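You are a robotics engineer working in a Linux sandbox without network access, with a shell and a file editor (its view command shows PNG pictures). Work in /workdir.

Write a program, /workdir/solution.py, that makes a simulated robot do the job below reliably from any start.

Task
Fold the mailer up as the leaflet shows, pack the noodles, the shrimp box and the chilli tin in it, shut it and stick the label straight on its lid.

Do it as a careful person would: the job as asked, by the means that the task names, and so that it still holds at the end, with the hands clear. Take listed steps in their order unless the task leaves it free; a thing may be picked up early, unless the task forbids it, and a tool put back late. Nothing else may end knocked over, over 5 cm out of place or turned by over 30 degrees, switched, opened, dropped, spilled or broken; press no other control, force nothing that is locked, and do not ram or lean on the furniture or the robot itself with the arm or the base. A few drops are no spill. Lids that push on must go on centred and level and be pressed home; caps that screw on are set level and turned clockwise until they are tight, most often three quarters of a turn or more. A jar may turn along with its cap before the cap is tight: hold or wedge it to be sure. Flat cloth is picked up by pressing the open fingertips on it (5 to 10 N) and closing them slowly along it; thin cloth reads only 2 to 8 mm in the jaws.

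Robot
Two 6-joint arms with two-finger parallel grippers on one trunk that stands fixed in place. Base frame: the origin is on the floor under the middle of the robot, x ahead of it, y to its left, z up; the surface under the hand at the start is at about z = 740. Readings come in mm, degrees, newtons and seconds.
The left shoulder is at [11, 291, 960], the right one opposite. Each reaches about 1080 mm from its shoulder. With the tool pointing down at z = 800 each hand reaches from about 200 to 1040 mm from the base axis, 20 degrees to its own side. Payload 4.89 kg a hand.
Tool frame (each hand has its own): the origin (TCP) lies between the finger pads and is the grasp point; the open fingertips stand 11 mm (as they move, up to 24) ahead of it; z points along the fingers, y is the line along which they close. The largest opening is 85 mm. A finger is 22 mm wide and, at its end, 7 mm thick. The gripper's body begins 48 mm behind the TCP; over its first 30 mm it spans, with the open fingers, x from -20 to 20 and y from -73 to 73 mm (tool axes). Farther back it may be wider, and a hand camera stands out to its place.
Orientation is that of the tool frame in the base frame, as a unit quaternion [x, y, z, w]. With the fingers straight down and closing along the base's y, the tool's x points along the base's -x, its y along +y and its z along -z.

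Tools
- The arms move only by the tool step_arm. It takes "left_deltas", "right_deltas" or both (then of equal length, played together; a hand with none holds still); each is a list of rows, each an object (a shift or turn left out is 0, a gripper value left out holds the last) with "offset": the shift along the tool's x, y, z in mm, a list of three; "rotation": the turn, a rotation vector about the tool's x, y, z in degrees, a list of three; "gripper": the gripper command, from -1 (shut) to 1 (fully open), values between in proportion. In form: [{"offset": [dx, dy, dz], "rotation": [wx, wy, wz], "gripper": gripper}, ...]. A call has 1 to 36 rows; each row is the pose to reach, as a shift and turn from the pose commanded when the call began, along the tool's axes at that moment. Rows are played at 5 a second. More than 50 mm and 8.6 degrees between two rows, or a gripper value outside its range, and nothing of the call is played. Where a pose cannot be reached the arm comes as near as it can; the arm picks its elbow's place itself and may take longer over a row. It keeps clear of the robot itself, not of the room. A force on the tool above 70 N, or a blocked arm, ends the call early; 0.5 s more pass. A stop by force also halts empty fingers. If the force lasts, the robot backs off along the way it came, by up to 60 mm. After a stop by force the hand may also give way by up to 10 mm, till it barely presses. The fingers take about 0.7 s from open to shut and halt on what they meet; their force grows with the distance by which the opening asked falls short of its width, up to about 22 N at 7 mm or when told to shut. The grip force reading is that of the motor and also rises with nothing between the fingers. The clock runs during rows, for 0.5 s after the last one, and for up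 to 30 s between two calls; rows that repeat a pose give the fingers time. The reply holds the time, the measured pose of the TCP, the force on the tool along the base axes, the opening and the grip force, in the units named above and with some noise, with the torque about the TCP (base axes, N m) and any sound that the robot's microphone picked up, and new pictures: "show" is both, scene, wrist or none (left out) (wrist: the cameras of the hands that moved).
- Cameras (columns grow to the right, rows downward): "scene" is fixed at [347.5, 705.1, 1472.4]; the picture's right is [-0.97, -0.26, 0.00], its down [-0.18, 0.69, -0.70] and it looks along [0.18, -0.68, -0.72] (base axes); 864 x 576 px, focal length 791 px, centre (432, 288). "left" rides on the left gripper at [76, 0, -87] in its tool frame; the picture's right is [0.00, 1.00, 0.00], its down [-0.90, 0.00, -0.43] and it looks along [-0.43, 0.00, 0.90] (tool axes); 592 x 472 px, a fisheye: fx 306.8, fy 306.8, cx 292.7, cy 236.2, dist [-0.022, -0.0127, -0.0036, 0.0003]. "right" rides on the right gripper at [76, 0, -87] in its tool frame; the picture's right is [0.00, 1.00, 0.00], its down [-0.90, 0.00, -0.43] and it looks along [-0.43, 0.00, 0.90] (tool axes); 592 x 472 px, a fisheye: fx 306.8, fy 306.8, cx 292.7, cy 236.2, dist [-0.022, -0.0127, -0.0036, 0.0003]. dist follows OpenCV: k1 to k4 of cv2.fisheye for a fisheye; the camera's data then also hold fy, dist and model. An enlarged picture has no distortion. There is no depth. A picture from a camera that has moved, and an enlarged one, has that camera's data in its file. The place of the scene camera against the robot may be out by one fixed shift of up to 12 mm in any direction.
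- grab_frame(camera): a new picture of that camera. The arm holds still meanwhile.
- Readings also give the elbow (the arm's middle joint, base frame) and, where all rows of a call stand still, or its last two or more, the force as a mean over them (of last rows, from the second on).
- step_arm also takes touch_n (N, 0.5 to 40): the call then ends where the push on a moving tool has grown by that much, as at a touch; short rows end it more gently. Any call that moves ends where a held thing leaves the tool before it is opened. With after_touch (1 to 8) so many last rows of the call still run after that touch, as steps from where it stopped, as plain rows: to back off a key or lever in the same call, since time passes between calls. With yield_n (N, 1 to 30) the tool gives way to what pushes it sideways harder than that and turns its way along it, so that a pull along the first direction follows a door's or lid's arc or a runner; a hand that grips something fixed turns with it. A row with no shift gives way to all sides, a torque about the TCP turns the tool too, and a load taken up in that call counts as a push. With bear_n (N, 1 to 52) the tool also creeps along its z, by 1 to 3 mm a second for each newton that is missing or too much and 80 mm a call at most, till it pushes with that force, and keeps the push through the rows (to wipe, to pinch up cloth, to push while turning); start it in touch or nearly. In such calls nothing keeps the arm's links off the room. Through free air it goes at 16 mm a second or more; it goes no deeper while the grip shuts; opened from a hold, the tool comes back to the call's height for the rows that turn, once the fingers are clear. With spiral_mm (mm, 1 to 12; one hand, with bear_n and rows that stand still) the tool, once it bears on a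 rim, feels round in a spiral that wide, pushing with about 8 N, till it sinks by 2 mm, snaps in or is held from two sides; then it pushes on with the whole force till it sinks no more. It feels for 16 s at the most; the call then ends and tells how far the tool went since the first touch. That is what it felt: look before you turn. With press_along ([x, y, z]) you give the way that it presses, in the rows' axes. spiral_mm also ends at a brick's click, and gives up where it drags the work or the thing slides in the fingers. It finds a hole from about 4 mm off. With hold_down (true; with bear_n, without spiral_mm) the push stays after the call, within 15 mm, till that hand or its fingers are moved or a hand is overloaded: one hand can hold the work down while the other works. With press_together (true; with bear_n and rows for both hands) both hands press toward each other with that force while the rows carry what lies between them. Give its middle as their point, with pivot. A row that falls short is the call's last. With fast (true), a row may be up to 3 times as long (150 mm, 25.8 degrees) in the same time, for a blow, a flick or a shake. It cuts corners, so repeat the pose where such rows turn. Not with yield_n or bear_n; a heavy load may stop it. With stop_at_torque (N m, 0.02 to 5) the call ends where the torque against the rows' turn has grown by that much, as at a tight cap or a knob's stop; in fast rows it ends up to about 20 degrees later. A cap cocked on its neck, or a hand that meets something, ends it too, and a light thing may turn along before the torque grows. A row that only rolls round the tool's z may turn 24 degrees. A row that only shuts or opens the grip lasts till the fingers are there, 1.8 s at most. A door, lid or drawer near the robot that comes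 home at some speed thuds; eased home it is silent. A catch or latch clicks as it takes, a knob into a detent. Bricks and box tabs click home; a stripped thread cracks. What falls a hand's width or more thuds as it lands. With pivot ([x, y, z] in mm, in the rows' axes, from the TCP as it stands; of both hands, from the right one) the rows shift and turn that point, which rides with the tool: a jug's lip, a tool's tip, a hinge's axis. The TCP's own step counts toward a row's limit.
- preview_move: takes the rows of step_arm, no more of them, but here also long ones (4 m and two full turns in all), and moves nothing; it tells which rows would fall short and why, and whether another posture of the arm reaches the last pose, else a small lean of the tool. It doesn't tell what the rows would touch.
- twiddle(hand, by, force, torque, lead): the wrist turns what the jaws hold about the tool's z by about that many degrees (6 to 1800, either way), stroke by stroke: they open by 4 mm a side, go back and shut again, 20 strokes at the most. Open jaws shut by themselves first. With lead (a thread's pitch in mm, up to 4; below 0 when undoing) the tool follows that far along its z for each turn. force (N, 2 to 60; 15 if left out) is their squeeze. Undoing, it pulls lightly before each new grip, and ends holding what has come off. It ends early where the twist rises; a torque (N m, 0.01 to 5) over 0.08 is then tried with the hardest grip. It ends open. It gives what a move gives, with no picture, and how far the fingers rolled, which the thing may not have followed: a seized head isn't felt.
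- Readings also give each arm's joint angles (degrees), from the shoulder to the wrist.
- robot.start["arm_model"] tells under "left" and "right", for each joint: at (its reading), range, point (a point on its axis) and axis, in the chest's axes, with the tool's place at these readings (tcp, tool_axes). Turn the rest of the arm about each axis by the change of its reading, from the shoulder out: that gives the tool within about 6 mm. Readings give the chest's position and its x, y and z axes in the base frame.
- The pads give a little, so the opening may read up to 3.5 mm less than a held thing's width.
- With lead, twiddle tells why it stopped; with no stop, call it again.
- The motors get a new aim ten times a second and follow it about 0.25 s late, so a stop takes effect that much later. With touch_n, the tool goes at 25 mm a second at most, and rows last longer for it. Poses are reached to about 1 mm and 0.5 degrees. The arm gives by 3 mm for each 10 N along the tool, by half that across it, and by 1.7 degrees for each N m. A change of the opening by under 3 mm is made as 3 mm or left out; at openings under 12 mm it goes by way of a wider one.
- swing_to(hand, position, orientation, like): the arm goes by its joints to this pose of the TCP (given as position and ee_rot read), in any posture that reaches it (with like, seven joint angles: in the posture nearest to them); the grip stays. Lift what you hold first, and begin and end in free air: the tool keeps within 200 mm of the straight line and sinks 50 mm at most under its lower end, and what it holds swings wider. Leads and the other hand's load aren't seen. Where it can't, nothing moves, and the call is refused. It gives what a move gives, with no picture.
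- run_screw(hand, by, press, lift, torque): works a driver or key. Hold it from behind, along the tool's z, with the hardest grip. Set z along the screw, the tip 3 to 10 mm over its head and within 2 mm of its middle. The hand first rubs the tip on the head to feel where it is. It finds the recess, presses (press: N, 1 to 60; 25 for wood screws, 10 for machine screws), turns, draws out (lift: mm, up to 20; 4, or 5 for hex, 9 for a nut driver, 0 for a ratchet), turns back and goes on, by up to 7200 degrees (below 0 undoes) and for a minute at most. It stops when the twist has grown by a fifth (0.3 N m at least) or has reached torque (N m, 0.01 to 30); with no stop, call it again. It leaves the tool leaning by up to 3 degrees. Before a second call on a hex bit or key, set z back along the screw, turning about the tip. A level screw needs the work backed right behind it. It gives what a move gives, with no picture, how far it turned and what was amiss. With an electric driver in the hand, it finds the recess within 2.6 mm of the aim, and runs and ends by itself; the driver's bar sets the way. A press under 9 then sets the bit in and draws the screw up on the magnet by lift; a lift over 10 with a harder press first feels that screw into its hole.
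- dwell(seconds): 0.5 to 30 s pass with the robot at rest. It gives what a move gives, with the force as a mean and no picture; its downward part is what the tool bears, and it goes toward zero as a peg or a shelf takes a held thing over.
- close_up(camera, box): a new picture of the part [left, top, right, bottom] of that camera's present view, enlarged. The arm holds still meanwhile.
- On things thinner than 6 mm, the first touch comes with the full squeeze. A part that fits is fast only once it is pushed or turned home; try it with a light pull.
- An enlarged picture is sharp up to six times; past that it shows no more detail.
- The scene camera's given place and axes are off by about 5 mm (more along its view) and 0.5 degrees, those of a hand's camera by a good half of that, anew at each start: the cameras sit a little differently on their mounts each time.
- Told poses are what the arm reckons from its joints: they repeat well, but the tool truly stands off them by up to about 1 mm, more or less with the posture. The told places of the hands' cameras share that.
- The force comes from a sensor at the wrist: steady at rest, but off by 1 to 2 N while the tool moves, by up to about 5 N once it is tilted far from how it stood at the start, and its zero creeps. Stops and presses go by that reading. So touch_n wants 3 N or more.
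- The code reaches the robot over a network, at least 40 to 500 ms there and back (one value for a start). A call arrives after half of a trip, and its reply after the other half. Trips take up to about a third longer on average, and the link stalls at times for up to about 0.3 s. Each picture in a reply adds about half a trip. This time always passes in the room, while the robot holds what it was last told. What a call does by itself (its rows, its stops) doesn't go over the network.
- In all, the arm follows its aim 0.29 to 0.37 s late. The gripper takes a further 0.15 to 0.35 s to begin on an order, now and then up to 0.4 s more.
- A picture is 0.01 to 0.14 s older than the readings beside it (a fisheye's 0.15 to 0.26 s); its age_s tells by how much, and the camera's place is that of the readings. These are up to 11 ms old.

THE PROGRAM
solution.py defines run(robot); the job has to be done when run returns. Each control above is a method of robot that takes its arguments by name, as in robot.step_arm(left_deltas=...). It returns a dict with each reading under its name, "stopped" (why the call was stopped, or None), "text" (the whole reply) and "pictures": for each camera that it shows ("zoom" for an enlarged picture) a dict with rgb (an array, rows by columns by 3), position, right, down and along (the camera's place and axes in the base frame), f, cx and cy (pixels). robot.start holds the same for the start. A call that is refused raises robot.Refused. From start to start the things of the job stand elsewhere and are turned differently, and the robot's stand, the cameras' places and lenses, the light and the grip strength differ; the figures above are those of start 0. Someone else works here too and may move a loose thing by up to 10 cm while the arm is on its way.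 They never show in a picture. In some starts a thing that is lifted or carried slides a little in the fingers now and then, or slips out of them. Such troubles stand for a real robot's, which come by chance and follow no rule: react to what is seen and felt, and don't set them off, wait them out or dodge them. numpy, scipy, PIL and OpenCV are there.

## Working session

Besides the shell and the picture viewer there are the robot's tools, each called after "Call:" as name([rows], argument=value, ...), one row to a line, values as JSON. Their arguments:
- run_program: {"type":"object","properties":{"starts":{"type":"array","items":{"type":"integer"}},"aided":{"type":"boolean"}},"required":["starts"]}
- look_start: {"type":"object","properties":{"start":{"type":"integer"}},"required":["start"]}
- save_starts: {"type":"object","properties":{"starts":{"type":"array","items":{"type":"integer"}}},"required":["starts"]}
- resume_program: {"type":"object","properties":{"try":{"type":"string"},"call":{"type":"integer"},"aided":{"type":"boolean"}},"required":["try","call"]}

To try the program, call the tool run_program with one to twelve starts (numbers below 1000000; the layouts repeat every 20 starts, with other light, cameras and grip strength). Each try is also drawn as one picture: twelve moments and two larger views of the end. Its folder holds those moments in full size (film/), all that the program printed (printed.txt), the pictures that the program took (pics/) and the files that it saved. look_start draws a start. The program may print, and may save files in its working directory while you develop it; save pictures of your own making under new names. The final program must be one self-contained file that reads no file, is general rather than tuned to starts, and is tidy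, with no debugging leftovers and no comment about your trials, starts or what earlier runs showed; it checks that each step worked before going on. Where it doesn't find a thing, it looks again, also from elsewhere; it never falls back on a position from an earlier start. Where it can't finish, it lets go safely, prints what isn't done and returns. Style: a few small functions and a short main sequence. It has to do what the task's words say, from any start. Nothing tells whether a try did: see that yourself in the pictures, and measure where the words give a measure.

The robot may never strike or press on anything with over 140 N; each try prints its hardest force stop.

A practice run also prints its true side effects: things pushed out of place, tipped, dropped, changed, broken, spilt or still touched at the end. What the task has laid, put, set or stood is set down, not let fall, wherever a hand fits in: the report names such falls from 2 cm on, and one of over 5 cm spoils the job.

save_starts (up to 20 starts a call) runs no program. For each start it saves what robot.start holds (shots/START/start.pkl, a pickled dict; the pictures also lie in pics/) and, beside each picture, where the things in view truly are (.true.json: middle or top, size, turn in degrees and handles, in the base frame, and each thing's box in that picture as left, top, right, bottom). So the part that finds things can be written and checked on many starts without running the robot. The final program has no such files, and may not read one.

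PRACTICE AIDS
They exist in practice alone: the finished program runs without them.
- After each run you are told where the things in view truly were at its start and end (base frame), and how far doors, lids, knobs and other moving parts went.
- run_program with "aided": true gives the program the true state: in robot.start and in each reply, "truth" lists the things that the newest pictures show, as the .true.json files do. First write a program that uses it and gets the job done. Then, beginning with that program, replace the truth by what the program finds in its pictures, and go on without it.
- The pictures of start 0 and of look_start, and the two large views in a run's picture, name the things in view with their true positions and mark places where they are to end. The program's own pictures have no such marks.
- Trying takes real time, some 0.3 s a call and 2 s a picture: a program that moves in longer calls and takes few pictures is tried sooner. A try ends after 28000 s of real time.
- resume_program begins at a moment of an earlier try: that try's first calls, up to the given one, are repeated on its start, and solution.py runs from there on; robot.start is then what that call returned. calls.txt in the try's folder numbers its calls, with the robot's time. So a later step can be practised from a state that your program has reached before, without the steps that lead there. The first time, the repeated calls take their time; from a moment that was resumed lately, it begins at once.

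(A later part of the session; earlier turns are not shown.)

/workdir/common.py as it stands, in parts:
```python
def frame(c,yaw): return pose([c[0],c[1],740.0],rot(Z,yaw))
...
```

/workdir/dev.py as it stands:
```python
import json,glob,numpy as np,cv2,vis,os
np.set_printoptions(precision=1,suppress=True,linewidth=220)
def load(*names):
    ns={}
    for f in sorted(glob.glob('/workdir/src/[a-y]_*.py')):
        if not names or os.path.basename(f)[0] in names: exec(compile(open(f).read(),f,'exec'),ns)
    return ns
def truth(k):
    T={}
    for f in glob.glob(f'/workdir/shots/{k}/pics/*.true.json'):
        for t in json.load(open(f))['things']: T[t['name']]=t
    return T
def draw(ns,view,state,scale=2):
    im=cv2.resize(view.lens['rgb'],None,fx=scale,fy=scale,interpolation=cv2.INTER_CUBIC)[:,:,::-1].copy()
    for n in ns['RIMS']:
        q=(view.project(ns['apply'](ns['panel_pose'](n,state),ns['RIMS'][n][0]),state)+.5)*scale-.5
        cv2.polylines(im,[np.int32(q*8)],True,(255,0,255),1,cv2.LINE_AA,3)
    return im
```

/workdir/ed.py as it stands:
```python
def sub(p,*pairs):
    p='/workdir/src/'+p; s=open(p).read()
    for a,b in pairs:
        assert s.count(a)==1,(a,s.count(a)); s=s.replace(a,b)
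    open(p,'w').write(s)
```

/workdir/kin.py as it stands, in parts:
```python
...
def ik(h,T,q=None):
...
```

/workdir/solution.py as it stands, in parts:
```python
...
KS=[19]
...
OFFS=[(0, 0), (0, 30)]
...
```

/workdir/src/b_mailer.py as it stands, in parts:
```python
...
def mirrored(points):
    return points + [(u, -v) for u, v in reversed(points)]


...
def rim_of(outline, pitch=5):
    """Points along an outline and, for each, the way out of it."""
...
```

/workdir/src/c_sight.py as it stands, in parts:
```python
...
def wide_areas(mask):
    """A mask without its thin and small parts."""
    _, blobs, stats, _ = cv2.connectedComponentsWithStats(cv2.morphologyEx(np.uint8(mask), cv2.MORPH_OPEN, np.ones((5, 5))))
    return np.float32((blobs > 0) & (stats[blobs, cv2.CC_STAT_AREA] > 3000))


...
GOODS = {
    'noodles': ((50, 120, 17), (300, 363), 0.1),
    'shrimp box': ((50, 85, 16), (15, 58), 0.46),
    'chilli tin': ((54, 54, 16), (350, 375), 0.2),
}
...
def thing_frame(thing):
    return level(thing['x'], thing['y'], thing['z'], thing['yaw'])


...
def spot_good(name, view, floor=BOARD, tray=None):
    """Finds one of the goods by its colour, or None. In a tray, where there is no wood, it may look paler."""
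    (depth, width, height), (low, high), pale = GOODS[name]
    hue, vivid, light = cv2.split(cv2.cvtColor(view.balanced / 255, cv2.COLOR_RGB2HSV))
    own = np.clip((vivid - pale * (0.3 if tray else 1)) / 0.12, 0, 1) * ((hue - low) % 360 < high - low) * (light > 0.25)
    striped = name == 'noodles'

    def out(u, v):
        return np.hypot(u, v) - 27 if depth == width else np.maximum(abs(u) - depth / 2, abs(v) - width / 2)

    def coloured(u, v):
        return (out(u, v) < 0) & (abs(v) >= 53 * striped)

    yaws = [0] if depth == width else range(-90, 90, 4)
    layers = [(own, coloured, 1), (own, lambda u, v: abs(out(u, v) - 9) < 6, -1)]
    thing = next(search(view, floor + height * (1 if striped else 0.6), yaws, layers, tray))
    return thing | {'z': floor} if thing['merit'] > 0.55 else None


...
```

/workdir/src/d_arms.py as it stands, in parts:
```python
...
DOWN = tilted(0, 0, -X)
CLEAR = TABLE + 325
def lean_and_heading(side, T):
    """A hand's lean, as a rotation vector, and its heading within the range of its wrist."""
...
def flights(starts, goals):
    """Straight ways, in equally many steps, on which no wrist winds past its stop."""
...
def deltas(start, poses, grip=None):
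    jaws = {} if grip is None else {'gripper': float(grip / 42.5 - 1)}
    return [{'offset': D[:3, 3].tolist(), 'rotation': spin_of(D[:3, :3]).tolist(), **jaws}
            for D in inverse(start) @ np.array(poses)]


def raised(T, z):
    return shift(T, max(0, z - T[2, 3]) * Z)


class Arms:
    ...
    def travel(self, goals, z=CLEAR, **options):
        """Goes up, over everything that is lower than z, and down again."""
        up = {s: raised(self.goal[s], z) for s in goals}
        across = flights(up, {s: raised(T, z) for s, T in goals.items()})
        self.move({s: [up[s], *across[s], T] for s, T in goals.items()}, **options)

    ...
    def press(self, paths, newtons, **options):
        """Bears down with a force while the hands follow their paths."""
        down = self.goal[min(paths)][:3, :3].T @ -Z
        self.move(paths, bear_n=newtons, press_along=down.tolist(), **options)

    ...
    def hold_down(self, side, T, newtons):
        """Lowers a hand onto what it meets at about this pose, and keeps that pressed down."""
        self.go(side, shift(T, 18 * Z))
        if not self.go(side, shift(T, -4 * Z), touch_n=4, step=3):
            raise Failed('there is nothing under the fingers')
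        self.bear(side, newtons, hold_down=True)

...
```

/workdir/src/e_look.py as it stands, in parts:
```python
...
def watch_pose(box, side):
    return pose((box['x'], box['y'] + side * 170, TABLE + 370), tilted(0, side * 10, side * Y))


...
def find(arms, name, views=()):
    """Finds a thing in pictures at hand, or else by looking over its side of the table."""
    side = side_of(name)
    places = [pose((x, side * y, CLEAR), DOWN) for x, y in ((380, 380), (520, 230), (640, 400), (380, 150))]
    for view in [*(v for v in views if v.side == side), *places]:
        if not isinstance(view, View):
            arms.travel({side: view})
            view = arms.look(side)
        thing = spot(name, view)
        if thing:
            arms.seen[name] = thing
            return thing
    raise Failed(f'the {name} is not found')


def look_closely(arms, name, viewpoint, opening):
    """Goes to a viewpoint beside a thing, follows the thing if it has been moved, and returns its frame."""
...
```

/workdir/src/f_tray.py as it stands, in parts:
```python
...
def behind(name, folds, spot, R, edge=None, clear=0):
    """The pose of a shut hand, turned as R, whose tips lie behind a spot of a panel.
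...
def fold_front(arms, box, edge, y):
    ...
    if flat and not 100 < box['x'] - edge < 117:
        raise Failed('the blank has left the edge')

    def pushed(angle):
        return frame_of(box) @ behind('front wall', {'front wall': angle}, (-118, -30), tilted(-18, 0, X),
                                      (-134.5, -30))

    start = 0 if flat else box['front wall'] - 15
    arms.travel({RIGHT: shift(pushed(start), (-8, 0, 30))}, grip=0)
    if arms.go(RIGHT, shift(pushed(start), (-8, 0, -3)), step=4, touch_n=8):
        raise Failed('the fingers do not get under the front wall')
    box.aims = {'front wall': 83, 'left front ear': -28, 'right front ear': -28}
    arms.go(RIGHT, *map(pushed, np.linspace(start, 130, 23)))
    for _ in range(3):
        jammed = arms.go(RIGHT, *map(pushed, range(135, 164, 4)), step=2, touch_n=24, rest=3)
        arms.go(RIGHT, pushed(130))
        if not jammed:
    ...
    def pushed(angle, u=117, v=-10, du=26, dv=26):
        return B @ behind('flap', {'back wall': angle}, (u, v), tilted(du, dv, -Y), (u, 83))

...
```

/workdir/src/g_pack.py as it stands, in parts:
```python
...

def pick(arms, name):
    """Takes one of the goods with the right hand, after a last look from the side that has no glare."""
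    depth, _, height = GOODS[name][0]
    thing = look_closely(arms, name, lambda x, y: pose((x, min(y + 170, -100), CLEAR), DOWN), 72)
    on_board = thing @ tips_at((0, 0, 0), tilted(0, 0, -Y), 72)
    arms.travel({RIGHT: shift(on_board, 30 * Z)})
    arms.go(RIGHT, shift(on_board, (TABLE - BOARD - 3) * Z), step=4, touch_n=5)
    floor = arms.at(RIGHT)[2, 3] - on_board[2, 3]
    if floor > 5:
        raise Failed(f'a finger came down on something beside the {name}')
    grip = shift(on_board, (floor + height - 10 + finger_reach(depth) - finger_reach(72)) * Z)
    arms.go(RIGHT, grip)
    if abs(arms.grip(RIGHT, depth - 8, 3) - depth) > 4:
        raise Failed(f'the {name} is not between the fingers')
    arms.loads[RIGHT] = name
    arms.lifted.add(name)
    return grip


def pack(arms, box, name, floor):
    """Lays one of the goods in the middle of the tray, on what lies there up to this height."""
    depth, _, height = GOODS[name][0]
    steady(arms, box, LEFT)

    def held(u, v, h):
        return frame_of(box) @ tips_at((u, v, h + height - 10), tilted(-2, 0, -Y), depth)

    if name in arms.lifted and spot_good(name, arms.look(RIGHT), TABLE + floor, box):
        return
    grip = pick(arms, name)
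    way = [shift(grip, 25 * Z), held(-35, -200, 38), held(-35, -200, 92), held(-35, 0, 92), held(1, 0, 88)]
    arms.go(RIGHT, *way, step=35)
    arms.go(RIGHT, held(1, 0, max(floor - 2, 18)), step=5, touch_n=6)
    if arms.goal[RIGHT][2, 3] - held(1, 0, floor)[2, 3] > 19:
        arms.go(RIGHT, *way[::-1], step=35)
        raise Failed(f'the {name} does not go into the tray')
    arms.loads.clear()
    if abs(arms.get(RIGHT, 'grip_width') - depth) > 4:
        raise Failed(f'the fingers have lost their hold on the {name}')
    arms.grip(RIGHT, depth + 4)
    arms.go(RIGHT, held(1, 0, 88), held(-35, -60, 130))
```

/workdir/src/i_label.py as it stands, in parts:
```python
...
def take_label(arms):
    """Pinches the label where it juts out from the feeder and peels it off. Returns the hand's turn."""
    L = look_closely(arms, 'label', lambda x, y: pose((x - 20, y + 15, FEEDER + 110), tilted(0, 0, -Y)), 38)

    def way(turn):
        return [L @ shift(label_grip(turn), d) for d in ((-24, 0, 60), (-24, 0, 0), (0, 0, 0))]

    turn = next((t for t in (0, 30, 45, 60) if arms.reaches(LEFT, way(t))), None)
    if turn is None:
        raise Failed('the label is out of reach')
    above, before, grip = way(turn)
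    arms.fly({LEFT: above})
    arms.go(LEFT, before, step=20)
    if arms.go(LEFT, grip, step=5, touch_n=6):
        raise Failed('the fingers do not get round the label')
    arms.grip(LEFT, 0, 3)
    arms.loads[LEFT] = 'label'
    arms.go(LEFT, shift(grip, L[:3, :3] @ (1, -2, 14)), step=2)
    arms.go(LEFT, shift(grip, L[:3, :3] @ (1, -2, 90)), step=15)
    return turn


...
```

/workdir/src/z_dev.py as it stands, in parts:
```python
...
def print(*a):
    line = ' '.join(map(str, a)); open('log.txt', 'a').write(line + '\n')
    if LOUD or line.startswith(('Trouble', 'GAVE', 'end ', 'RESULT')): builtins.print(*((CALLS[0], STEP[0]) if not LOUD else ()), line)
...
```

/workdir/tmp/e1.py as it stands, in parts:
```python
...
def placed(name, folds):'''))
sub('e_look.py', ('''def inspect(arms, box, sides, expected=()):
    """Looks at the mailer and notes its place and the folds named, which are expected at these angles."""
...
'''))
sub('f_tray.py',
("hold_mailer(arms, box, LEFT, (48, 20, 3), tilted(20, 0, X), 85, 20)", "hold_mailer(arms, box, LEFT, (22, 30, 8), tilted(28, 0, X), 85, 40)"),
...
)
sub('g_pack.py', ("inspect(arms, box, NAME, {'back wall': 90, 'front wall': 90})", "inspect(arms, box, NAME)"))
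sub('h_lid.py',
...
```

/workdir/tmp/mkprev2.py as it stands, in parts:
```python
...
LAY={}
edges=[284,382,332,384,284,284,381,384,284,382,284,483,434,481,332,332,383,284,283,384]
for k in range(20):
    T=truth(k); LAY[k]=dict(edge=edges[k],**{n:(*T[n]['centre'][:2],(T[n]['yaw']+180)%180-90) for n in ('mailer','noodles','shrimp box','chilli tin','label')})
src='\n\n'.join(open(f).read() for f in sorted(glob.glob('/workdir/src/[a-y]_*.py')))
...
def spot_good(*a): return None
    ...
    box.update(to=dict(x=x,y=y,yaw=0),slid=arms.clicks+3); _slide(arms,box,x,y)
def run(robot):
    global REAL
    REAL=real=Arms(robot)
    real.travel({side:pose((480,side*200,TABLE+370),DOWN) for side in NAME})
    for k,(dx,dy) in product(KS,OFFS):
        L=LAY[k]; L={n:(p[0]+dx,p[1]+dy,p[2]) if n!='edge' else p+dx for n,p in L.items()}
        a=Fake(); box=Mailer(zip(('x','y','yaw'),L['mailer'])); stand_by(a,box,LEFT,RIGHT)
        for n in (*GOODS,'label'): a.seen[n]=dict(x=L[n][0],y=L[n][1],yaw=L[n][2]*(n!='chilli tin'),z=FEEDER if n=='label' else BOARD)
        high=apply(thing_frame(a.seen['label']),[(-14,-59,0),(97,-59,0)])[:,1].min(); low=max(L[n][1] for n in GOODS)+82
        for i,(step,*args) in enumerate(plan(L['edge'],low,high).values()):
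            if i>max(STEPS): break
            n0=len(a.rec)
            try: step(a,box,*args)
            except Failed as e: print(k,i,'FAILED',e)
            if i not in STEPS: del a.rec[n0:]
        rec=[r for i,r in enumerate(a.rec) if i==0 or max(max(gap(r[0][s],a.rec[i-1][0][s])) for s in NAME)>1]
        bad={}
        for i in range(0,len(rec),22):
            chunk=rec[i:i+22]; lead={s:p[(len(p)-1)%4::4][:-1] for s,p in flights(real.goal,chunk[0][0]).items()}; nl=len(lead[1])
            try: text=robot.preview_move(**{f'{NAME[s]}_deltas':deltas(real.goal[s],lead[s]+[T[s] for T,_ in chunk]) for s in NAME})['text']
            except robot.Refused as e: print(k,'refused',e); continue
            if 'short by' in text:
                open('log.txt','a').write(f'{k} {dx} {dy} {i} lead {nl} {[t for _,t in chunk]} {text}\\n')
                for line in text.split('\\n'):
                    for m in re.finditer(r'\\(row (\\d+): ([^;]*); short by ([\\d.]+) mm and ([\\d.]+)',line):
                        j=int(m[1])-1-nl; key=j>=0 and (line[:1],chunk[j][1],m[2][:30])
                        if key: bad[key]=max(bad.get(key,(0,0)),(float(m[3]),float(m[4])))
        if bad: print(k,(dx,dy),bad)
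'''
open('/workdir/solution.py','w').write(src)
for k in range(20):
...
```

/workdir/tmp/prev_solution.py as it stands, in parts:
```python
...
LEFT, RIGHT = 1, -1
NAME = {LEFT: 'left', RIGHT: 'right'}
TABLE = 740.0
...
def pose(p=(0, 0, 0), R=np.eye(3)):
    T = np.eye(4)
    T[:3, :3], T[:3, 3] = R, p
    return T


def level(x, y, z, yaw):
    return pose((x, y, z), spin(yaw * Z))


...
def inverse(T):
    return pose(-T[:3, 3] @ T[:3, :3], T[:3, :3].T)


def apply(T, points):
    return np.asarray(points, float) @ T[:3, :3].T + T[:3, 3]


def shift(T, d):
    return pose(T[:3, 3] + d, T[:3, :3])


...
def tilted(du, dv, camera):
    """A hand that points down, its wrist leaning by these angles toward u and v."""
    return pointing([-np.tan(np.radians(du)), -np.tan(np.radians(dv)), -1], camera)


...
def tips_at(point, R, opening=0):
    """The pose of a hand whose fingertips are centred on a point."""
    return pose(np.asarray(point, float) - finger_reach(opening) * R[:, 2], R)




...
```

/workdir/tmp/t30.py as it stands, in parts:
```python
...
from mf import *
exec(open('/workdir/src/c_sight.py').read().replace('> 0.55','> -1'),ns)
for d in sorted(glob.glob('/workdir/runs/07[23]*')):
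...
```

Call:
run_program(starts=[19], aided=true)

```text
start 19: the program ran to its end; ended at 6 s after 67 calls; force stops 0; side effects: none; picture: runs/085_start19/film.png
truly, at the start (base frame, mm): mailer middle [529.0, 116.0, 741.0], turned -87.0 degrees; noodles middle [700.0, -257.0, 758.0], turned -72.0 degrees; mailer inside top [533.0, 117.0, 743.0], turned -87.0 degrees; shrimp box middle [614.0, -277.0, 758.0], turned -77.0 degrees; chilli tin middle [531.0, -306.0, 758.0], turned -74.0 degrees; label middle [615.0, 493.0, 815.0], turned -111.0 degrees; mailer left back ear middle [620.0, 244.0, 741.0], turned to 0.0 degrees (shut 90.0, open 0.0); mailer left wall top middle [521.0, 291.0, 741.0], turned to 0.0 degrees (shut 90.0, open 0.0); mailer left outer wall middle [522.0, 251.0, 741.0], turned to 0.0 degrees (shut 90.0, open 0.0); mailer left inner wall middle [519.0, 330.0, 741.0], turned to 0.0 degrees (shut 90.0, open 0.0); goods board middle [616.0, -282.0, 745.0], turned -74.0 degrees; mailer left lid wing middle [718.0, 240.0, 741.0], turned to 0.0 degrees (shut 90.0, open 0.0); label feeder middle [649.0, 480.0, 777.0], turned -111.0 degrees; mailer back wall middle [627.0, 121.0, 741.0], turned to -0.0 degrees (shut 90.0, open 0.0); mailer left front ear middle [427.0, 234.0, 741.0], turned to -0.0 degrees (shut 90.0, open 0.0); mailer lid middle [723.0, 126.0, 741.0], turned to 0.0 degrees (shut 90.0, open 0.0)
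truly, at the end (base frame, mm): mailer middle [529.0, 116.0, 741.0], turned -87.0 degrees; noodles middle [700.0, -257.0, 758.0], turned -72.0 degrees; mailer inside top [533.0, 117.0, 743.0], turned -87.0 degrees; shrimp box middle [614.0, -277.0, 758.0], turned -77.0 degrees; chilli tin middle [531.0, -306.0, 758.0], turned -74.0 degrees; label middle [615.0, 493.0, 815.0], turned -111.0 degrees; mailer left front ear middle [427.0, 234.0, 741.0], turned to -0.0 degrees (shut 90.0, open 0.0); mailer left outer wall middle [522.0, 251.0, 741.0], turned to 0.0 degrees (shut 90.0, open 0.0); mailer left wall top middle [521.0, 291.0, 741.0], turned to 0.0 degrees (shut 90.0, open 0.0); mailer front wall middle [431.0, 112.0, 741.0], turned to 0.0 degrees (shut 90.0, open 0.0); mailer right inner wall middle [540.0, -97.0, 741.0], turned to 0.0 degrees (shut 90.0, open 0.0); mailer left inner wall middle [519.0, 330.0, 741.0], turned to 0.0 degrees (shut 90.0, open 0.0); mailer left back ear middle [620.0, 244.0, 741.0], turned to 0.0 degrees (shut 90.0, open 0.0); goods board middle [616.0, -282.0, 745.0], turned -74.0 degrees; mailer right wall top middle [538.0, -58.0, 741.0], turned to 0.0 degrees (shut 90.0, open 0.0); mailer back wall middle [627.0, 121.0, 741.0], turned to -0.0 degrees (shut 90.0, open 0.0)
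truly, parts that move: mailer left back ear turns from 90 (shut) to 0 (open) degrees: 0 at the start, 0 to 0 on the way, 0 at the end; mailer left wall top turns from 90 (shut) to 0 (open) degrees: 0 at the start, 0 to 0 on the way, 0 at the end; mailer left outer wall turns from 90 (shut) to 0 (open) degrees: 0 at the start, 0 to 0 on the way, 0 at the end; mailer left inner wall turns from 90 (shut) to 0 (open) degrees: 0 at the start, 0 to 0 on the way, 0 at the end; mailer left lid wing turns from 90 (shut) to 0 (open) degrees: 0 at the start, 0 to 0 on the way, 0 at the end; mailer back wall turns from 90 (shut) to 0 (open) degrees: -0 at the start, -0 to -0 on the way, -0 at the end; mailer left front ear turns from 90 (shut) to 0 (open) degrees: -0 at the start, -0 to -0 on the way, -0 at the end; mailer lid turns from 90 (shut) to 0 (open) degrees: 0 at the start, 0 to 0 on the way, 0 at the end
19 (0, 0) {('l', 'hold_mailer:709', 'joint 6 at its end (1 is at th'): (4.0, 18.0), ('l', 'fold_front:743', 'joint 6 at its end (1 is at th'): (4.0, 18.0), ('l', 'fold_front:753', 'joint 6 at its end (1 is at th'): (4.0, 18.0)}
19 (0, 30) {('l', 'hold_mailer:709', 'joint 6 at its end (1 is at th'): (4.0, 16.0), ('r', 'fold_front:743', 'the arm would meet the other a'): (37.0, 6.0), ('l', 'fold_front:743', 'joint 6 at its end (1 is at th'): (3.0, 16.0), ('l', 'fold_front:753', 'joint 6 at its end (1 is at th'): (3.0, 16.0)}
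```

```bash
cd /workdir && cut -c1-1500 runs/085_start19/log.txt; python - <<'EOF'
import pickle
s=pickle.load(open('shots/19/start.pkl','rb'))
for k,v in s['arm_model'].items(): print(k,v)
EOF
cat kin.py | head -60
```

```text
19 0 0 22 lead 3 ['slide_blank:725', 'slide_blank:725', 'hold_mailer:709', 'hold_mailer:709', 'hold_mailer:709', 'hold_mailer:709', 'hold_mailer:709', 'hold_mailer:709', 'hold_mailer:709', 'hold_mailer:709', 'hold_mailer:709', 'hold_mailer:709', 'hold_mailer:710', 'hold_mailer:710', 'fold_front:743', 'fold_front:743', 'fold_front:743', 'fold_front:743', 'fold_front:743', 'fold_front:743', 'fold_front:743', 'fold_front:743'] left hand would fall short: row 15, 16, 17, 18, 19, 20, 21, 22, 23, 24, 25 (row 15: joint 6 at its end (1 is at the shoulder); short by 4.0 mm and 18.0 degrees; another posture of the arm reaches the last pose)
19 0 0 44 lead 6 ['fold_front:743', 'fold_front:743', 'fold_front:744', 'fold_front:747', 'fold_front:747', 'fold_front:747', 'fold_front:747', 'fold_front:747', 'fold_front:747', 'fold_front:747', 'fold_front:747', 'fold_front:747', 'fold_front:747', 'fold_front:747', 'fold_front:747', 'fold_front:749', 'fold_front:749', 'fold_front:749', 'fold_front:749', 'fold_front:750', 'fold_front:753', 'fold_front:753'] left hand would fall short: row 7, 8, 9, 10, 11, 12, 13, 14, 15, 16, 17, 18, 19, 20, 21, 22, 23, 24, 25, 26, 27, 28 (row 7: joint 6 at its end (1 is at the shoulder); short by 4.0 mm and 18.0 degrees; another posture of the arm reaches the last pose)
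19 0 0 66 lead 6 ['fold_front:753', 'fold_front:753', 'fold_front:754', 'fold_front:754', 'fold_front:754', 'fold_front:754', 'fold_front:754', 'fold_front:754', 'fold_front:754', 'fold_front:754', 'fold_front:754', 'fold_front:754', 'fold_front:754', 'hold_mailer:709', 'hold_mailer:709', 'hold_mailer:709', 'hold_mailer:709', 'hold_mailer:709', 'hold_mailer:709', 'hold_mailer:709', 'hold_mailer:710', 'hold_mailer:710'] left hand would fall short: row 7, 8, 9, 10, 11, 12, 13 (row 7: joint 6 at its end (1 is at the shoulder); short by 4.0 mm and 18.0 degrees; another posture of the arm reaches the last pose)
19 0 30 22 lead 3 ['slide_blank:725', 'slide_blank:725', 'hold_mailer:709', 'hold_mailer:709', 'hold_mailer:709', 'hold_mailer:709', 'hold_mailer:709', 'hold_mailer:709', 'hold_mailer:709', 'hold_mailer:709', 'hold_mailer:709', 'hold_mailer:709', 'hold_mailer:710', 'hold_mailer:710', 'fold_front:743', 'fold_front:743', 'fold_front:743', 'fold_front:743', 'fold_front:743', 'fold_front:743', 'fold_front:743', 'fold_front:743'] left hand would fall short: row 15, 16, 17, 18, 19, 20, 21, 22, 23, 24, 25 (row 15: joint 6 at its end (1 is at the shoulder); short by 4.0 mm and 16.0 degrees; another posture of the arm reaches the last pose)
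right hand would fall short: row 24, 25 (row 24: the arm would meet the other arm; short by 37.0 mm and 6.0 degrees; another posture of the arm reaches the last pose)
19 0 30 44 lead 6 ['fold_front:743', 'fold_front:743', 'fold_front:744', 'fold_front:747', 'fold_front:747', 'fold_front:747', 'fold_front:747', 'fold_front:747', 'fold_front:747', 'fold_front:747', 'fold_front:747', 'fold_front:747', 'fold_front:747', 'fold_front:747', 'fold_front:747', 'fold_front:749', 'fold_front:749', 'fold_front:749', 'fold_front:749', 'fold_front:750', 'fold_front:753', 'fold_front:753'] left hand would fall short: row 7, 8, 9, 10, 11, 12, 13, 14, 15, 16, 17, 18, 19, 20, 21, 22, 23, 24, 25, 26, 27, 28 (row 7: joint 6 at its end (1 is at the shoulder); short by 3.0 mm and 16.0 degrees; another posture of the arm reaches the last pose)
19 0 30 66 lead 6 ['fold_front:753', 'fold_front:753', 'fold_front:754', 'fold_front:754', 'fold_front:754', 'fold_front:754', 'fold_front:754', 'fold_front:754', 'fold_front:754', 'fold_front:754', 'fold_front:754', 'fold_front:754', 'fold_front:754', 'hold_mailer:709', 'hold_mailer:709', 'hold_mailer:709', 'hold_mailer:709', 'hold_mailer:709', 'hold_mailer:709', 'hold_mailer:709', 'hold_mailer:710', 'hold_mailer:710'] left hand would fall short: row 7, 8, 9, 10, 11, 12, 13 (row 7: joint 6 at its end (1 is at the shoulder); short by 3.0 mm and 16.0 degrees; another posture of the arm reaches the last pose)
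left {'at': [0.59, 9.42, 0.0, 102.8, 112.23, 89.97, 0.64], 'range': [[-170.0, 170.0], [-95.0, 112.0], [0.0, 0.0], [2.0, 164.0], [-66.0, 273.0], [-170.0, 170.0], [-175.0, 175.0]], 'point': [[60.0, 420.0, 0.0], [58.6, 282.0, 0.0], [58.6, 282.0, 0.0], [129.5, 412.3, 419.3], [492.3, 408.6, 271.1], [491.0, 281.6, 271.1], [591.1, 280.5, 171.1]], 'axis': [[0.0, 0.0, -1.0], [0.0102, 0.9999, 0.0], [0.0, 0.0, 0.0], [0.0102, 0.9999, 0.0], [-0.0102, -0.9999, 0.0], [0.9999, -0.0102, 0.0002], [-0.0002, 0.0005, 1.0]], 'slides': [False, False, False, False, False, False, False], 'tcp': [591.1, 280.4, 29.0], 'tool_axes': [[-1.0, -0.001, -0.0002], [-0.001, 1.0, -0.0005], [0.0002, -0.0005, -1.0]]}
right {'at': [-4.3, 16.6, 0.0, 90.6, 107.18, 90.0, -4.32], 'range': [[-170.0, 170.0], [-95.0, 112.0], [0.0, 0.0], [2.0, 164.0], [-66.0, 273.0], [-170.0, 170.0], [-175.0, 175.0]], 'point': [[60.0, -420.0, 0.0], [70.4, -282.4, 0.0], [70.4, -282.4, 0.0], [181.6, -422.1, 407.3], [555.0, -450.2, 291.4], [564.6, -323.6, 291.4], [664.2, -331.1, 191.4]], 'axis': [[0.0, 0.0, 1.0], [0.0751, 0.9972, 0.0], [0.0, 0.0, 0.0], [0.0751, 0.9972, 0.0], [-0.0751, -0.9972, 0.0], [-0.9972, 0.0751, 0.0002], [-0.0002, 0.0, -1.0]], 'slides': [False, False, False, False, False, False, False], 'tcp': [664.2, -331.1, 49.3], 'tool_axes': [[-1.0, -0.0003, 0.0002], [-0.0003, 1.0, 0.0], [-0.0002, 0.0, -1.0]]}
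import pickle, numpy as np
from scipy.spatial.transform import Rotation as Rot
M=pickle.load(open('/workdir/shots/0/start.pkl','rb'))['arm_model']
IDX=[0,1,3,4,5,6]
def fk(h,q,full=False):
    m=M[h]; T=np.eye(4); pts=[]; axs=[]
    for i,a in zip(IDX,q):
        ax=np.array(m['axis'][i]); ax=ax/np.linalg.norm(ax); p=np.array(m['point'][i])+[0,0,960]
        pts.append(T[:3,:3]@p+T[:3,3]); axs.append(T[:3,:3]@ax)
        R=Rot.from_rotvec(ax*np.radians(a-m['at'][i])).as_matrix(); D=np.eye(4); D[:3,:3]=R; D[:3,3]=p-R@p; T=T@D
    E=np.eye(4); E[:3,:3]=np.array(m['tool_axes']).T; E[:3,3]=np.array(m['tcp'])+[0,0,960]
    return (T@E,np.array(pts),np.array(axs)) if full else T@E
def ik(h,T,q=None):
    q=np.array([M[h]['at'][i] for i in IDX],float) if q is None else np.array(q,float)
    for it in range(200):
        E,P,A=fk(h,q,True)
        e=np.r_[(T[:3,3]-E[:3,3])/200,Rot.from_matrix(T[:3,:3]@E[:3,:3].T).as_rotvec()]
        if np.linalg.norm(e)<1e-4: break
        J=np.vstack([np.cross(A,E[:3,3]-P).T/200,A.T])
        d=np.degrees(np.linalg.solve(J.T@J+1e-3*np.eye(6),J.T@e)); q+=d*min(1,15/np.abs(d).max())
    q[5]=(q[5]+180)%360-180
    return q,np.linalg.norm(e)
def ok(h,q):
    r=np.array([M[h]['range'][i] for i in IDX]); return np.minimum(q-r[:,0],r[:,1]-q).min()
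```

```bash
cd /workdir && cat > tmp/k1.py <<'EOF'
import sys; sys.path.insert(0,'/workdir')
from dev import *
import kin
def trace(side,start,goal):
    q=None; h=NAME[side]
    a=pose((480,side*200,TABLE+370),DOWN)
    for T in flights({side:a},{side:start})[side]+flights({side:start},{side:raised(goal,CLEAR)})[side]+[goal]:
        q0=q; q,e=kin.ik(h,T,q)
        if q0 is not None: q[5]=q0[5]+(q[5]-q0[5]+180)%360-180
    return q
np.set_printoptions(precision=0,suppress=True)
for x in (394,442,492,544,593):
  for y in (-40,40,116,150):
    B=level(x,y,TABLE,0); box=dict(x=x,y=y)
    L=B@tips_at((22,30,8),tilted(28,0,X),85)
    R=B@behind('front wall', {'front wall': 0}, (-118, -30), tilted(-18, 0, X),(-134.5, -30))
    R2=B@behind('front wall', {'front wall': 163}, (-118, -30), tilted(-18, 0, X),(-134.5, -30))
    print(x,y,trace(1,watch_pose(box,1),L),round(lean_and_heading(1,L)[3]),trace(-1,watch_pose(box,-1),R),trace(-1,watch_pose(box,-1),R2))
EOF
python tmp/k1.py; cat runs/084_start39/pics/032_right.json | head -30; ls runs/084_start39/film
```

```text
{"position": [494.4, -144.6, 1180.3], "right": [-0.9999, 0.0012, 0.0106], "down": [0.0071, 0.8149, 0.5796], "along": [-0.0079, 0.5797, -0.8148], "f": 306.8, "cx": 292.7, "cy": 236.2, "fy": 306.8, "dist": [-0.022, -0.0127, -0.0036, 0.0003], "model": "fisheye", "age_s": 0.169}00_0s.png
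01_22s.png
02_34s.png
03_58s.png
04_79s.png
05_93s.png
06_113s.png
07_126s.png
08_148s.png
09_179s.png
10_200s.png
11_228s.pngTraceback (most recent call last):
  File "/workdir/tmp/k1.py", line 14, in <module>
    B=level(x,y,TABLE,0); box=dict(x=x,y=y)
      ^^^^^
NameError: name 'level' is not defined. Did you mean: 'eval'?
```

```bash
cd /workdir && cat dev.py; sed -i 's/^from dev import \*/import glob\nexec("\\n".join(open(f).read() for f in sorted(glob.glob("\/workdir\/src\/[a-y]_*.py"))))/' tmp/k1.py && python tmp/k1.py
```

```text
import json,glob,numpy as np,cv2,vis,os
np.set_printoptions(precision=1,suppress=True,linewidth=220)
def load(*names):
    ns={}
    for f in sorted(glob.glob('/workdir/src/[a-y]_*.py')):
        if not names or os.path.basename(f)[0] in names: exec(compile(open(f).read(),f,'exec'),ns)
    return ns
def truth(k):
    T={}
    for f in glob.glob(f'/workdir/shots/{k}/pics/*.true.json'):
        for t in json.load(open(f))['things']: T[t['name']]=t
    return T
def draw(ns,view,state,scale=2):
    im=cv2.resize(view.lens['rgb'],None,fx=scale,fy=scale,interpolation=cv2.INTER_CUBIC)[:,:,::-1].copy()
    for n in ns['RIMS']:
        q=(view.project(ns['apply'](ns['panel_pose'](n,state),ns['RIMS'][n][0]),state)+.5)*scale-.5
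        cv2.polylines(im,[np.int32(q*8)],True,(255,0,255),1,cv2.LINE_AA,3)
    return im
394 -40 [  30.   38.   98.  111.   76. -153.] -180 [  51.   26.  146.  183.  104. -131.] [  37.   23.  136.  173.  101. -145.]
394 40 [  23.   33.  107.  114.   79. -159.] -180 [  58.   29.  133.  172.  105. -123.] [  45.   27.  125.  165.  103. -137.]
394 116 [  16.   29.  114.  116.   83. -166.] -180 [  63.   34.  121.  163.  106. -119.] [  50.   33.  114.  158.  104. -131.]
394 150 [  12.   28.  117.  117.   84. -169.] -180 [  64.   36.  116.  160.  106. -117.] [  53.   35.  108.  154.  104. -129.]
442 -40 [  28.   42.   91.  107.   77. -155.] -180 [  45.   27.  143.  183.  103. -136.] [  33.   25.  131.  171.  100. -148.]
442 40 [  22.   37.  100.  110.   80. -161.] -180 [  53.   30.  131.  173.  104. -129.] [  41.   30.  121.  164.  102. -141.]
442 116 [  15.   33.  107.  112.   83. -167.] -180 [  58.   35.  119.  164.  105. -123.] [  47.   35.  110.  157.  103. -135.]
442 150 [  11.   32.  109.  113.   85. -170.] -180 [  60.   37.  114.  160.  105. -122.] [  49.   37.  104.  153.  103. -132.]
492 -40 [  26.   46.   82.  103.   78. -157.] -180 [  40.   29.  139.  182.  101. -142.] [  30.   28.  125.  169.   99. -151.]
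492 40 [  20.   41.   91.  106.   81. -162.] -180 [  48.   32.  128.  172.  103. -134.] [  37.   32.  115.  162.  101. -144.]
492 116 [  13.   37.   98.  108.   84. -168.] -180 [  53.   36.  116.  163.  104. -128.] [  43.   37.  105.  155.  102. -138.]
492 150 [  10.   36.  101.  109.   85. -171.] -180 [  55.   39.  111.  160.  105. -126.] [  46.   40.  100.  152.  103. -136.]
544 -40 [  24.   51.   73.   97.   79. -158.] -180 [  35.   30.  134.  179.  100. -146.] [  27.   31.  119.  166.   98. -154.]
544 40 [  18.   46.   82.  101.   81. -164.] -180 [  43.   34.  123.  171.  102. -138.] [  34.   35.  110.  160.  100. -147.]
544 116 [  12.   42.   89.  104.   84. -169.] -180 [  49.   38.  112.  162.  103. -132.] [  40.   40.   99.  153.  101. -141.]
544 150 [   9.   41.   92.  105.   86. -172.] -180 [  51.   40.  107.  159.  104. -130.] [  42.   43.   94.  150.  102. -139.]
593 -40 [  23.   56.   62.   92.   79. -160.] -180 [  32.   32.  129.  177.   99. -150.] [  25.   34.  113.  163.   97. -157.]
593 40 [  17.   51.   72.   96.   82. -165.] -180 [  40.   36.  119.  169.  101. -142.] [  32.   38.  103.  157.   99. -150.]
593 116 [  12.   47.   79.   99.   85. -170.] -180 [  45.   40.  108.  161.  103. -136.] [  37.   43.   93.  151.  101. -144.]
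593 150 [   9.   46.   82.  100.   86. -172.] -180 [  48.   42.  103.  157.  103. -134.] [  40.   46.   88.  147.  101. -142.]
```

```bash
cd /workdir && python - <<'EOF'
from ed import sub
sub('f_tray.py',("arms.travel({RIGHT: shift(pushed(start), (-8, 0, 30))}, grip=0)","arms.travel({RIGHT: shift(pushed(start), (-8, 0, 30))}, z=TABLE + 120, grip=0)"))
sub('g_pack.py',('''def pick(arms, name):
    """Takes one of the goods with the right hand, after a last look from the side that has no glare."""
    depth, _, height = GOODS[name][0]
    thing = look_closely(arms, name, lambda x, y: pose((x, min(y + 170, -100), CLEAR), DOWN), 72)
''','''def finger_room(arms, name, thing):
    """How much is free before and behind one of the goods, up to its neighbours on the board."""
    view, near = arms.look(RIGHT), [-99, 99]
    for other in GOODS.keys() - arms.lifted - {name}:
        depth, width, _ = GOODS[other][0]
        arms.seen[other] = spot_good(other, view) or arms.seen[other]
        rim, _ = rim_of(mirrored([(-depth / 2, width / 2), (depth / 2, width / 2)]))
        near += [u for u, v, _ in apply(inverse(thing) @ thing_frame(arms.seen[other]), rim) if abs(v) < 15]
    near = np.array(near)
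    return np.array([-near[near < 0].max(), near[near >= 0].min()]) - GOODS[name][0][0] / 2


def single_out(arms, name):
    """Looks at one of the goods from the side that has no glare, and returns its frame.

    Where a neighbour leaves no room for a finger, it is first drawn away by its top."""
    def look():
        return look_closely(arms, name, lambda x, y: pose((x, min(y + 170, -100), CLEAR), DOWN), 72)

    thing = look()
    before, behind = finger_room(arms, name, thing)
    way = np.clip((behind - before) / 2, min(0, behind - 28), max(0, 28 - before))
    if abs(way) < 5:
        return thing
    top = thing @ tips_at(GOODS[name][0][2] * Z, tilted(0, 0, -Y))
    arms.travel({RIGHT: shift(top, 30 * Z)}, grip=0)
    arms.hold_down(RIGHT, top, 6)
    arms.press({RIGHT: [shift(arms.goal[RIGHT], way * thing[:3, 0])]}, 6, step=3, rest=2)
    return look()


def pick(arms, name):
    """Takes one of the goods with the right hand, which first feels for what that lies on."""
    depth, _, height = GOODS[name][0]
    thing = single_out(arms, name)
'''))
s=open('tmp/mkprev2.py').read()
s=s.replace("def run(robot):","""def finger_room(*a): return 40,40
def deltas2(start,poses):
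    rows=deltas(start,poses); last=np.zeros(3)
    for r in rows:
        v=np.array(r['rotation']); n=np.linalg.norm(v)+1e-9
        last=min((v,v*(1-360/n)),key=lambda w:np.linalg.norm(w-last)); r['rotation']=last.tolist()
    return rows
def run(robot):""").replace("deltas(real.goal[s],lead","deltas2(real.goal[s],lead")
s=s[:s.index("for k in range(20):\n    L=LAY[k]; print")]
open('tmp/mkprev2.py','w').write(s)
EOF
python tmp/mkprev2.py 'range(20)' 'range(14)' '[(0,0)]'
```

```text
(no output)
```

Call:
run_program(starts=[19], aided=true)

```text
start 19: the program ran to its end; ended at 38 s after 669 calls; force stops 0; side effects: none; picture: runs/086_start19/film.png
truly, at the start (base frame, mm): mailer middle [529.0, 116.0, 741.0], turned -87.0 degrees; noodles middle [700.0, -257.0, 758.0], turned -72.0 degrees; mailer inside top [533.0, 117.0, 743.0], turned -87.0 degrees; shrimp box middle [614.0, -277.0, 758.0], turned -77.0 degrees; chilli tin middle [531.0, -306.0, 758.0], turned -74.0 degrees; label middle [615.0, 493.0, 815.0], turned -111.0 degrees; mailer left back ear middle [620.0, 244.0, 741.0], turned to 0.0 degrees (shut 90.0, open 0.0); mailer left wall top middle [521.0, 291.0, 741.0], turned to 0.0 degrees (shut 90.0, open 0.0); mailer left outer wall middle [522.0, 251.0, 741.0], turned to 0.0 degrees (shut 90.0, open 0.0); mailer left inner wall middle [519.0, 330.0, 741.0], turned to 0.0 degrees (shut 90.0, open 0.0); goods board middle [616.0, -282.0, 745.0], turned -74.0 degrees; mailer left lid wing middle [718.0, 240.0, 741.0], turned to 0.0 degrees (shut 90.0, open 0.0); label feeder middle [649.0, 480.0, 777.0], turned -111.0 degrees; mailer back wall middle [627.0, 121.0, 741.0], turned to -0.0 degrees (shut 90.0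, open 0.0); mailer left front ear middle [427.0, 234.0, 741.0], turned to -0.0 degrees (shut 90.0, open 0.0); mailer lid middle [723.0, 126.0, 741.0], turned to 0.0 degrees (shut 90.0, open 0.0)
truly, at the end (base frame, mm): mailer middle [529.0, 116.0, 741.0], turned -87.0 degrees; noodles middle [700.0, -257.0, 758.0], turned -72.0 degrees; mailer inside top [533.0, 117.0, 743.0], turned -87.0 degrees; shrimp box middle [614.0, -277.0, 758.0], turned -77.0 degrees; chilli tin middle [531.0, -306.0, 758.0], turned -74.0 degrees; label middle [615.0, 493.0, 815.0], turned -111.0 degrees; mailer left front ear middle [427.0, 234.0, 741.0], turned to -0.0 degrees (shut 90.0, open 0.0); mailer left outer wall middle [522.0, 251.0, 741.0], turned to 0.0 degrees (shut 90.0, open 0.0); mailer left wall top middle [521.0, 291.0, 741.0], turned to 0.0 degrees (shut 90.0, open 0.0); mailer front wall middle [431.0, 112.0, 741.0], turned to 0.0 degrees (shut 90.0, open 0.0); mailer right inner wall middle [540.0, -97.0, 741.0], turned to 0.0 degrees (shut 90.0, open 0.0); mailer left inner wall middle [519.0, 330.0, 741.0], turned to 0.0 degrees (shut 90.0, open 0.0); mailer left back ear middle [620.0, 244.0, 741.0], turned to 0.0 degrees (shut 90.0, open 0.0); goods board middle [616.0, -282.0, 745.0], turned -74.0 degrees; mailer right wall top middle [538.0, -58.0, 741.0], turned to 0.0 degrees (shut 90.0, open 0.0); mailer back wall middle [627.0, 121.0, 741.0], turned to -0.0 degrees (shut 90.0, open 0.0)
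truly, parts that move: mailer left back ear turns from 90 (shut) to 0 (open) degrees: 0 at the start, 0 to 0 on the way, 0 at the end; mailer left wall top turns from 90 (shut) to 0 (open) degrees: 0 at the start, 0 to 0 on the way, 0 at the end; mailer left outer wall turns from 90 (shut) to 0 (open) degrees: 0 at the start, 0 to 0 on the way, 0 at the end; mailer left inner wall turns from 90 (shut) to 0 (open) degrees: 0 at the start, 0 to 0 on the way, 0 at the end; mailer left lid wing turns from 90 (shut) to 0 (open) degrees: 0 at the start, 0 to 0 on the way, 0 at the end; mailer back wall turns from 90 (shut) to 0 (open) degrees: -0 at the start, -0 to -0 on the way, -0 at the end; mailer left front ear turns from 90 (shut) to 0 (open) degrees: -0 at the start, -0 to -0 on the way, -0 at the end; mailer lid turns from 90 (shut) to 0 (open) degrees: 0 at the start, 0 to 0 on the way, 0 at the end
```

```bash
cd /workdir && cat runs/086_start19/log.txt 2>/dev/null | cut -c1-100 | head; python tmp/mkprev2.py '[19,18,9,13,11,0,8]' 'range(14)' '[(-20,35),(20,-35),(20,35),(-20,-35)]'
```

```text
(no output)
```

Call:
run_program(starts=[19], aided=true)

```text
start 19: the program ran to its end; ended at 53 s after 941 calls; force stops 0; side effects: none; picture: runs/087_start19/film.png
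truly, at the start (base frame, mm): mailer middle [529.0, 116.0, 741.0], turned -87.0 degrees; noodles middle [700.0, -257.0, 758.0], turned -72.0 degrees; mailer inside top [533.0, 117.0, 743.0], turned -87.0 degrees; shrimp box middle [614.0, -277.0, 758.0], turned -77.0 degrees; chilli tin middle [531.0, -306.0, 758.0], turned -74.0 degrees; label middle [615.0, 493.0, 815.0], turned -111.0 degrees; mailer left back ear middle [620.0, 244.0, 741.0], turned to 0.0 degrees (shut 90.0, open 0.0); mailer left wall top middle [521.0, 291.0, 741.0], turned to 0.0 degrees (shut 90.0, open 0.0); mailer left outer wall middle [522.0, 251.0, 741.0], turned to 0.0 degrees (shut 90.0, open 0.0); mailer left inner wall middle [519.0, 330.0, 741.0], turned to 0.0 degrees (shut 90.0, open 0.0); goods board middle [616.0, -282.0, 745.0], turned -74.0 degrees; mailer left lid wing middle [718.0, 240.0, 741.0], turned to 0.0 degrees (shut 90.0, open 0.0); label feeder middle [649.0, 480.0, 777.0], turned -111.0 degrees; mailer back wall middle [627.0, 121.0, 741.0], turned to -0.0 degrees (shut 90.0, open 0.0); mailer left front ear middle [427.0, 234.0, 741.0], turned to -0.0 degrees (shut 90.0, open 0.0); mailer lid middle [723.0, 126.0, 741.0], turned to 0.0 degrees (shut 90.0, open 0.0)
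truly, at the end (base frame, mm): mailer middle [529.0, 116.0, 741.0], turned -87.0 degrees; noodles middle [700.0, -257.0, 758.0], turned -72.0 degrees; mailer inside top [533.0, 117.0, 743.0], turned -87.0 degrees; shrimp box middle [614.0, -277.0, 758.0], turned -77.0 degrees; chilli tin middle [531.0, -306.0, 758.0], turned -74.0 degrees; label middle [615.0, 493.0, 815.0], turned -111.0 degrees; mailer left front ear middle [427.0, 234.0, 741.0], turned to -0.0 degrees (shut 90.0, open 0.0); mailer left outer wall middle [522.0, 251.0, 741.0], turned to 0.0 degrees (shut 90.0, open 0.0); mailer left wall top middle [521.0, 291.0, 741.0], turned to 0.0 degrees (shut 90.0, open 0.0); mailer front wall middle [431.0, 112.0, 741.0], turned to 0.0 degrees (shut 90.0, open 0.0); mailer right inner wall middle [540.0, -97.0, 741.0], turned to 0.0 degrees (shut 90.0, open 0.0); mailer left inner wall middle [519.0, 330.0, 741.0], turned to 0.0 degrees (shut 90.0, open 0.0); mailer left back ear middle [620.0, 244.0, 741.0], turned to 0.0 degrees (shut 90.0, open 0.0); goods board middle [616.0, -282.0, 745.0], turned -74.0 degrees; mailer right wall top middle [538.0, -58.0, 741.0], turned to 0.0 degrees (shut 90.0, open 0.0); mailer back wall middle [627.0, 121.0, 741.0], turned to -0.0 degrees (shut 90.0, open 0.0)
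truly, parts that move: mailer left back ear turns from 90 (shut) to 0 (open) degrees: 0 at the start, 0 to 0 on the way, 0 at the end; mailer left wall top turns from 90 (shut) to 0 (open) degrees: 0 at the start, 0 to 0 on the way, 0 at the end; mailer left outer wall turns from 90 (shut) to 0 (open) degrees: 0 at the start, 0 to 0 on the way, 0 at the end; mailer left inner wall turns from 90 (shut) to 0 (open) degrees: 0 at the start, 0 to 0 on the way, 0 at the end; mailer left lid wing turns from 90 (shut) to 0 (open) degrees: 0 at the start, 0 to 0 on the way, 0 at the end; mailer back wall turns from 90 (shut) to 0 (open) degrees: -0 at the start, -0 to -0 on the way, -0 at the end; mailer left front ear turns from 90 (shut) to 0 (open) degrees: -0 at the start, -0 to -0 on the way, -0 at the end; mailer lid turns from 90 (shut) to 0 (open) degrees: 0 at the start, 0 to 0 on the way, 0 at the end
18 12 FAILED the label is out of reach
13 (20, -35) {('l', 'fold_back:812', 'joint 3 at its end (1 is at th'): (10.0, 0.0)}
```

```bash
cd /workdir && python - <<'EOF'
from ed import sub
sub('i_label.py',("for t in (0, 30, 45, 60) if","for t in (0, 30, 45, 60, 75) if"))
sub('c_sight.py',("""    _, blobs, stats, _ = cv2.connectedComponentsWithStats(cv2.morphologyEx(np.uint8(mask), cv2.MORPH_OPEN, np.ones((5, 5))))
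""","""    thick = cv2.morphologyEx(np.uint8(mask), cv2.MORPH_OPEN, np.ones((5, 5)))
    _, blobs, stats, _ = cv2.connectedComponentsWithStats(thick)
"""),
("""    own = np.clip((vivid - pale * (0.3 if tray else 1)) / 0.12, 0, 1) * ((hue - low) % 360 < high - low) * (light > 0.25)
""","""    own = np.clip((vivid - pale * (0.3 if tray else 1)) / 0.12, 0, 1)
    own *= ((hue - low) % 360 < high - low) & (light > 0.25)
"""))
sub('e_look.py',("f'the {name} is not found'","f'the {name} cannot be found'"))
sub('g_pack.py',("f'the {name} is not between the fingers'","f'the fingers have missed the {name}'"),("f'the {name} does not go into the tray'","f'something keeps the {name} out of the tray'"))
EOF
awk 'length>120{print FILENAME": "FNR": "length}' src/[a-y]_*.py
python tmp/mkprev2.py '[18]' '[12]' '[(0,0)]' && python - <<'EOF'
s=open('/workdir/solution.py').read()
s=s.replace("for k,(dx,dy) in product(KS,OFFS):","for k,dx,dy,lab in product(KS,[0],[0],product((400,440,480),(320,400,480),(-35,0,35))):\n        LAY[k]['label']=lab")
s=s.replace("except Failed as e: print(k,i,'FAILED',e)","except Failed as e: print(lab,i,'FAILED',e)").replace("if bad: print(k,(dx,dy),bad)","if bad: print(lab,bad)")
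s=s.replace("    above, before, grip = way(turn)","    print(arms.seen['label']['x'],arms.seen['label']['y'],arms.seen['label']['yaw'],'turn',turn,end='; ')\n    above, before, grip = way(turn)")
open('/workdir/solution.py','w').write(s)
EOF
```

```text
(no output)
```

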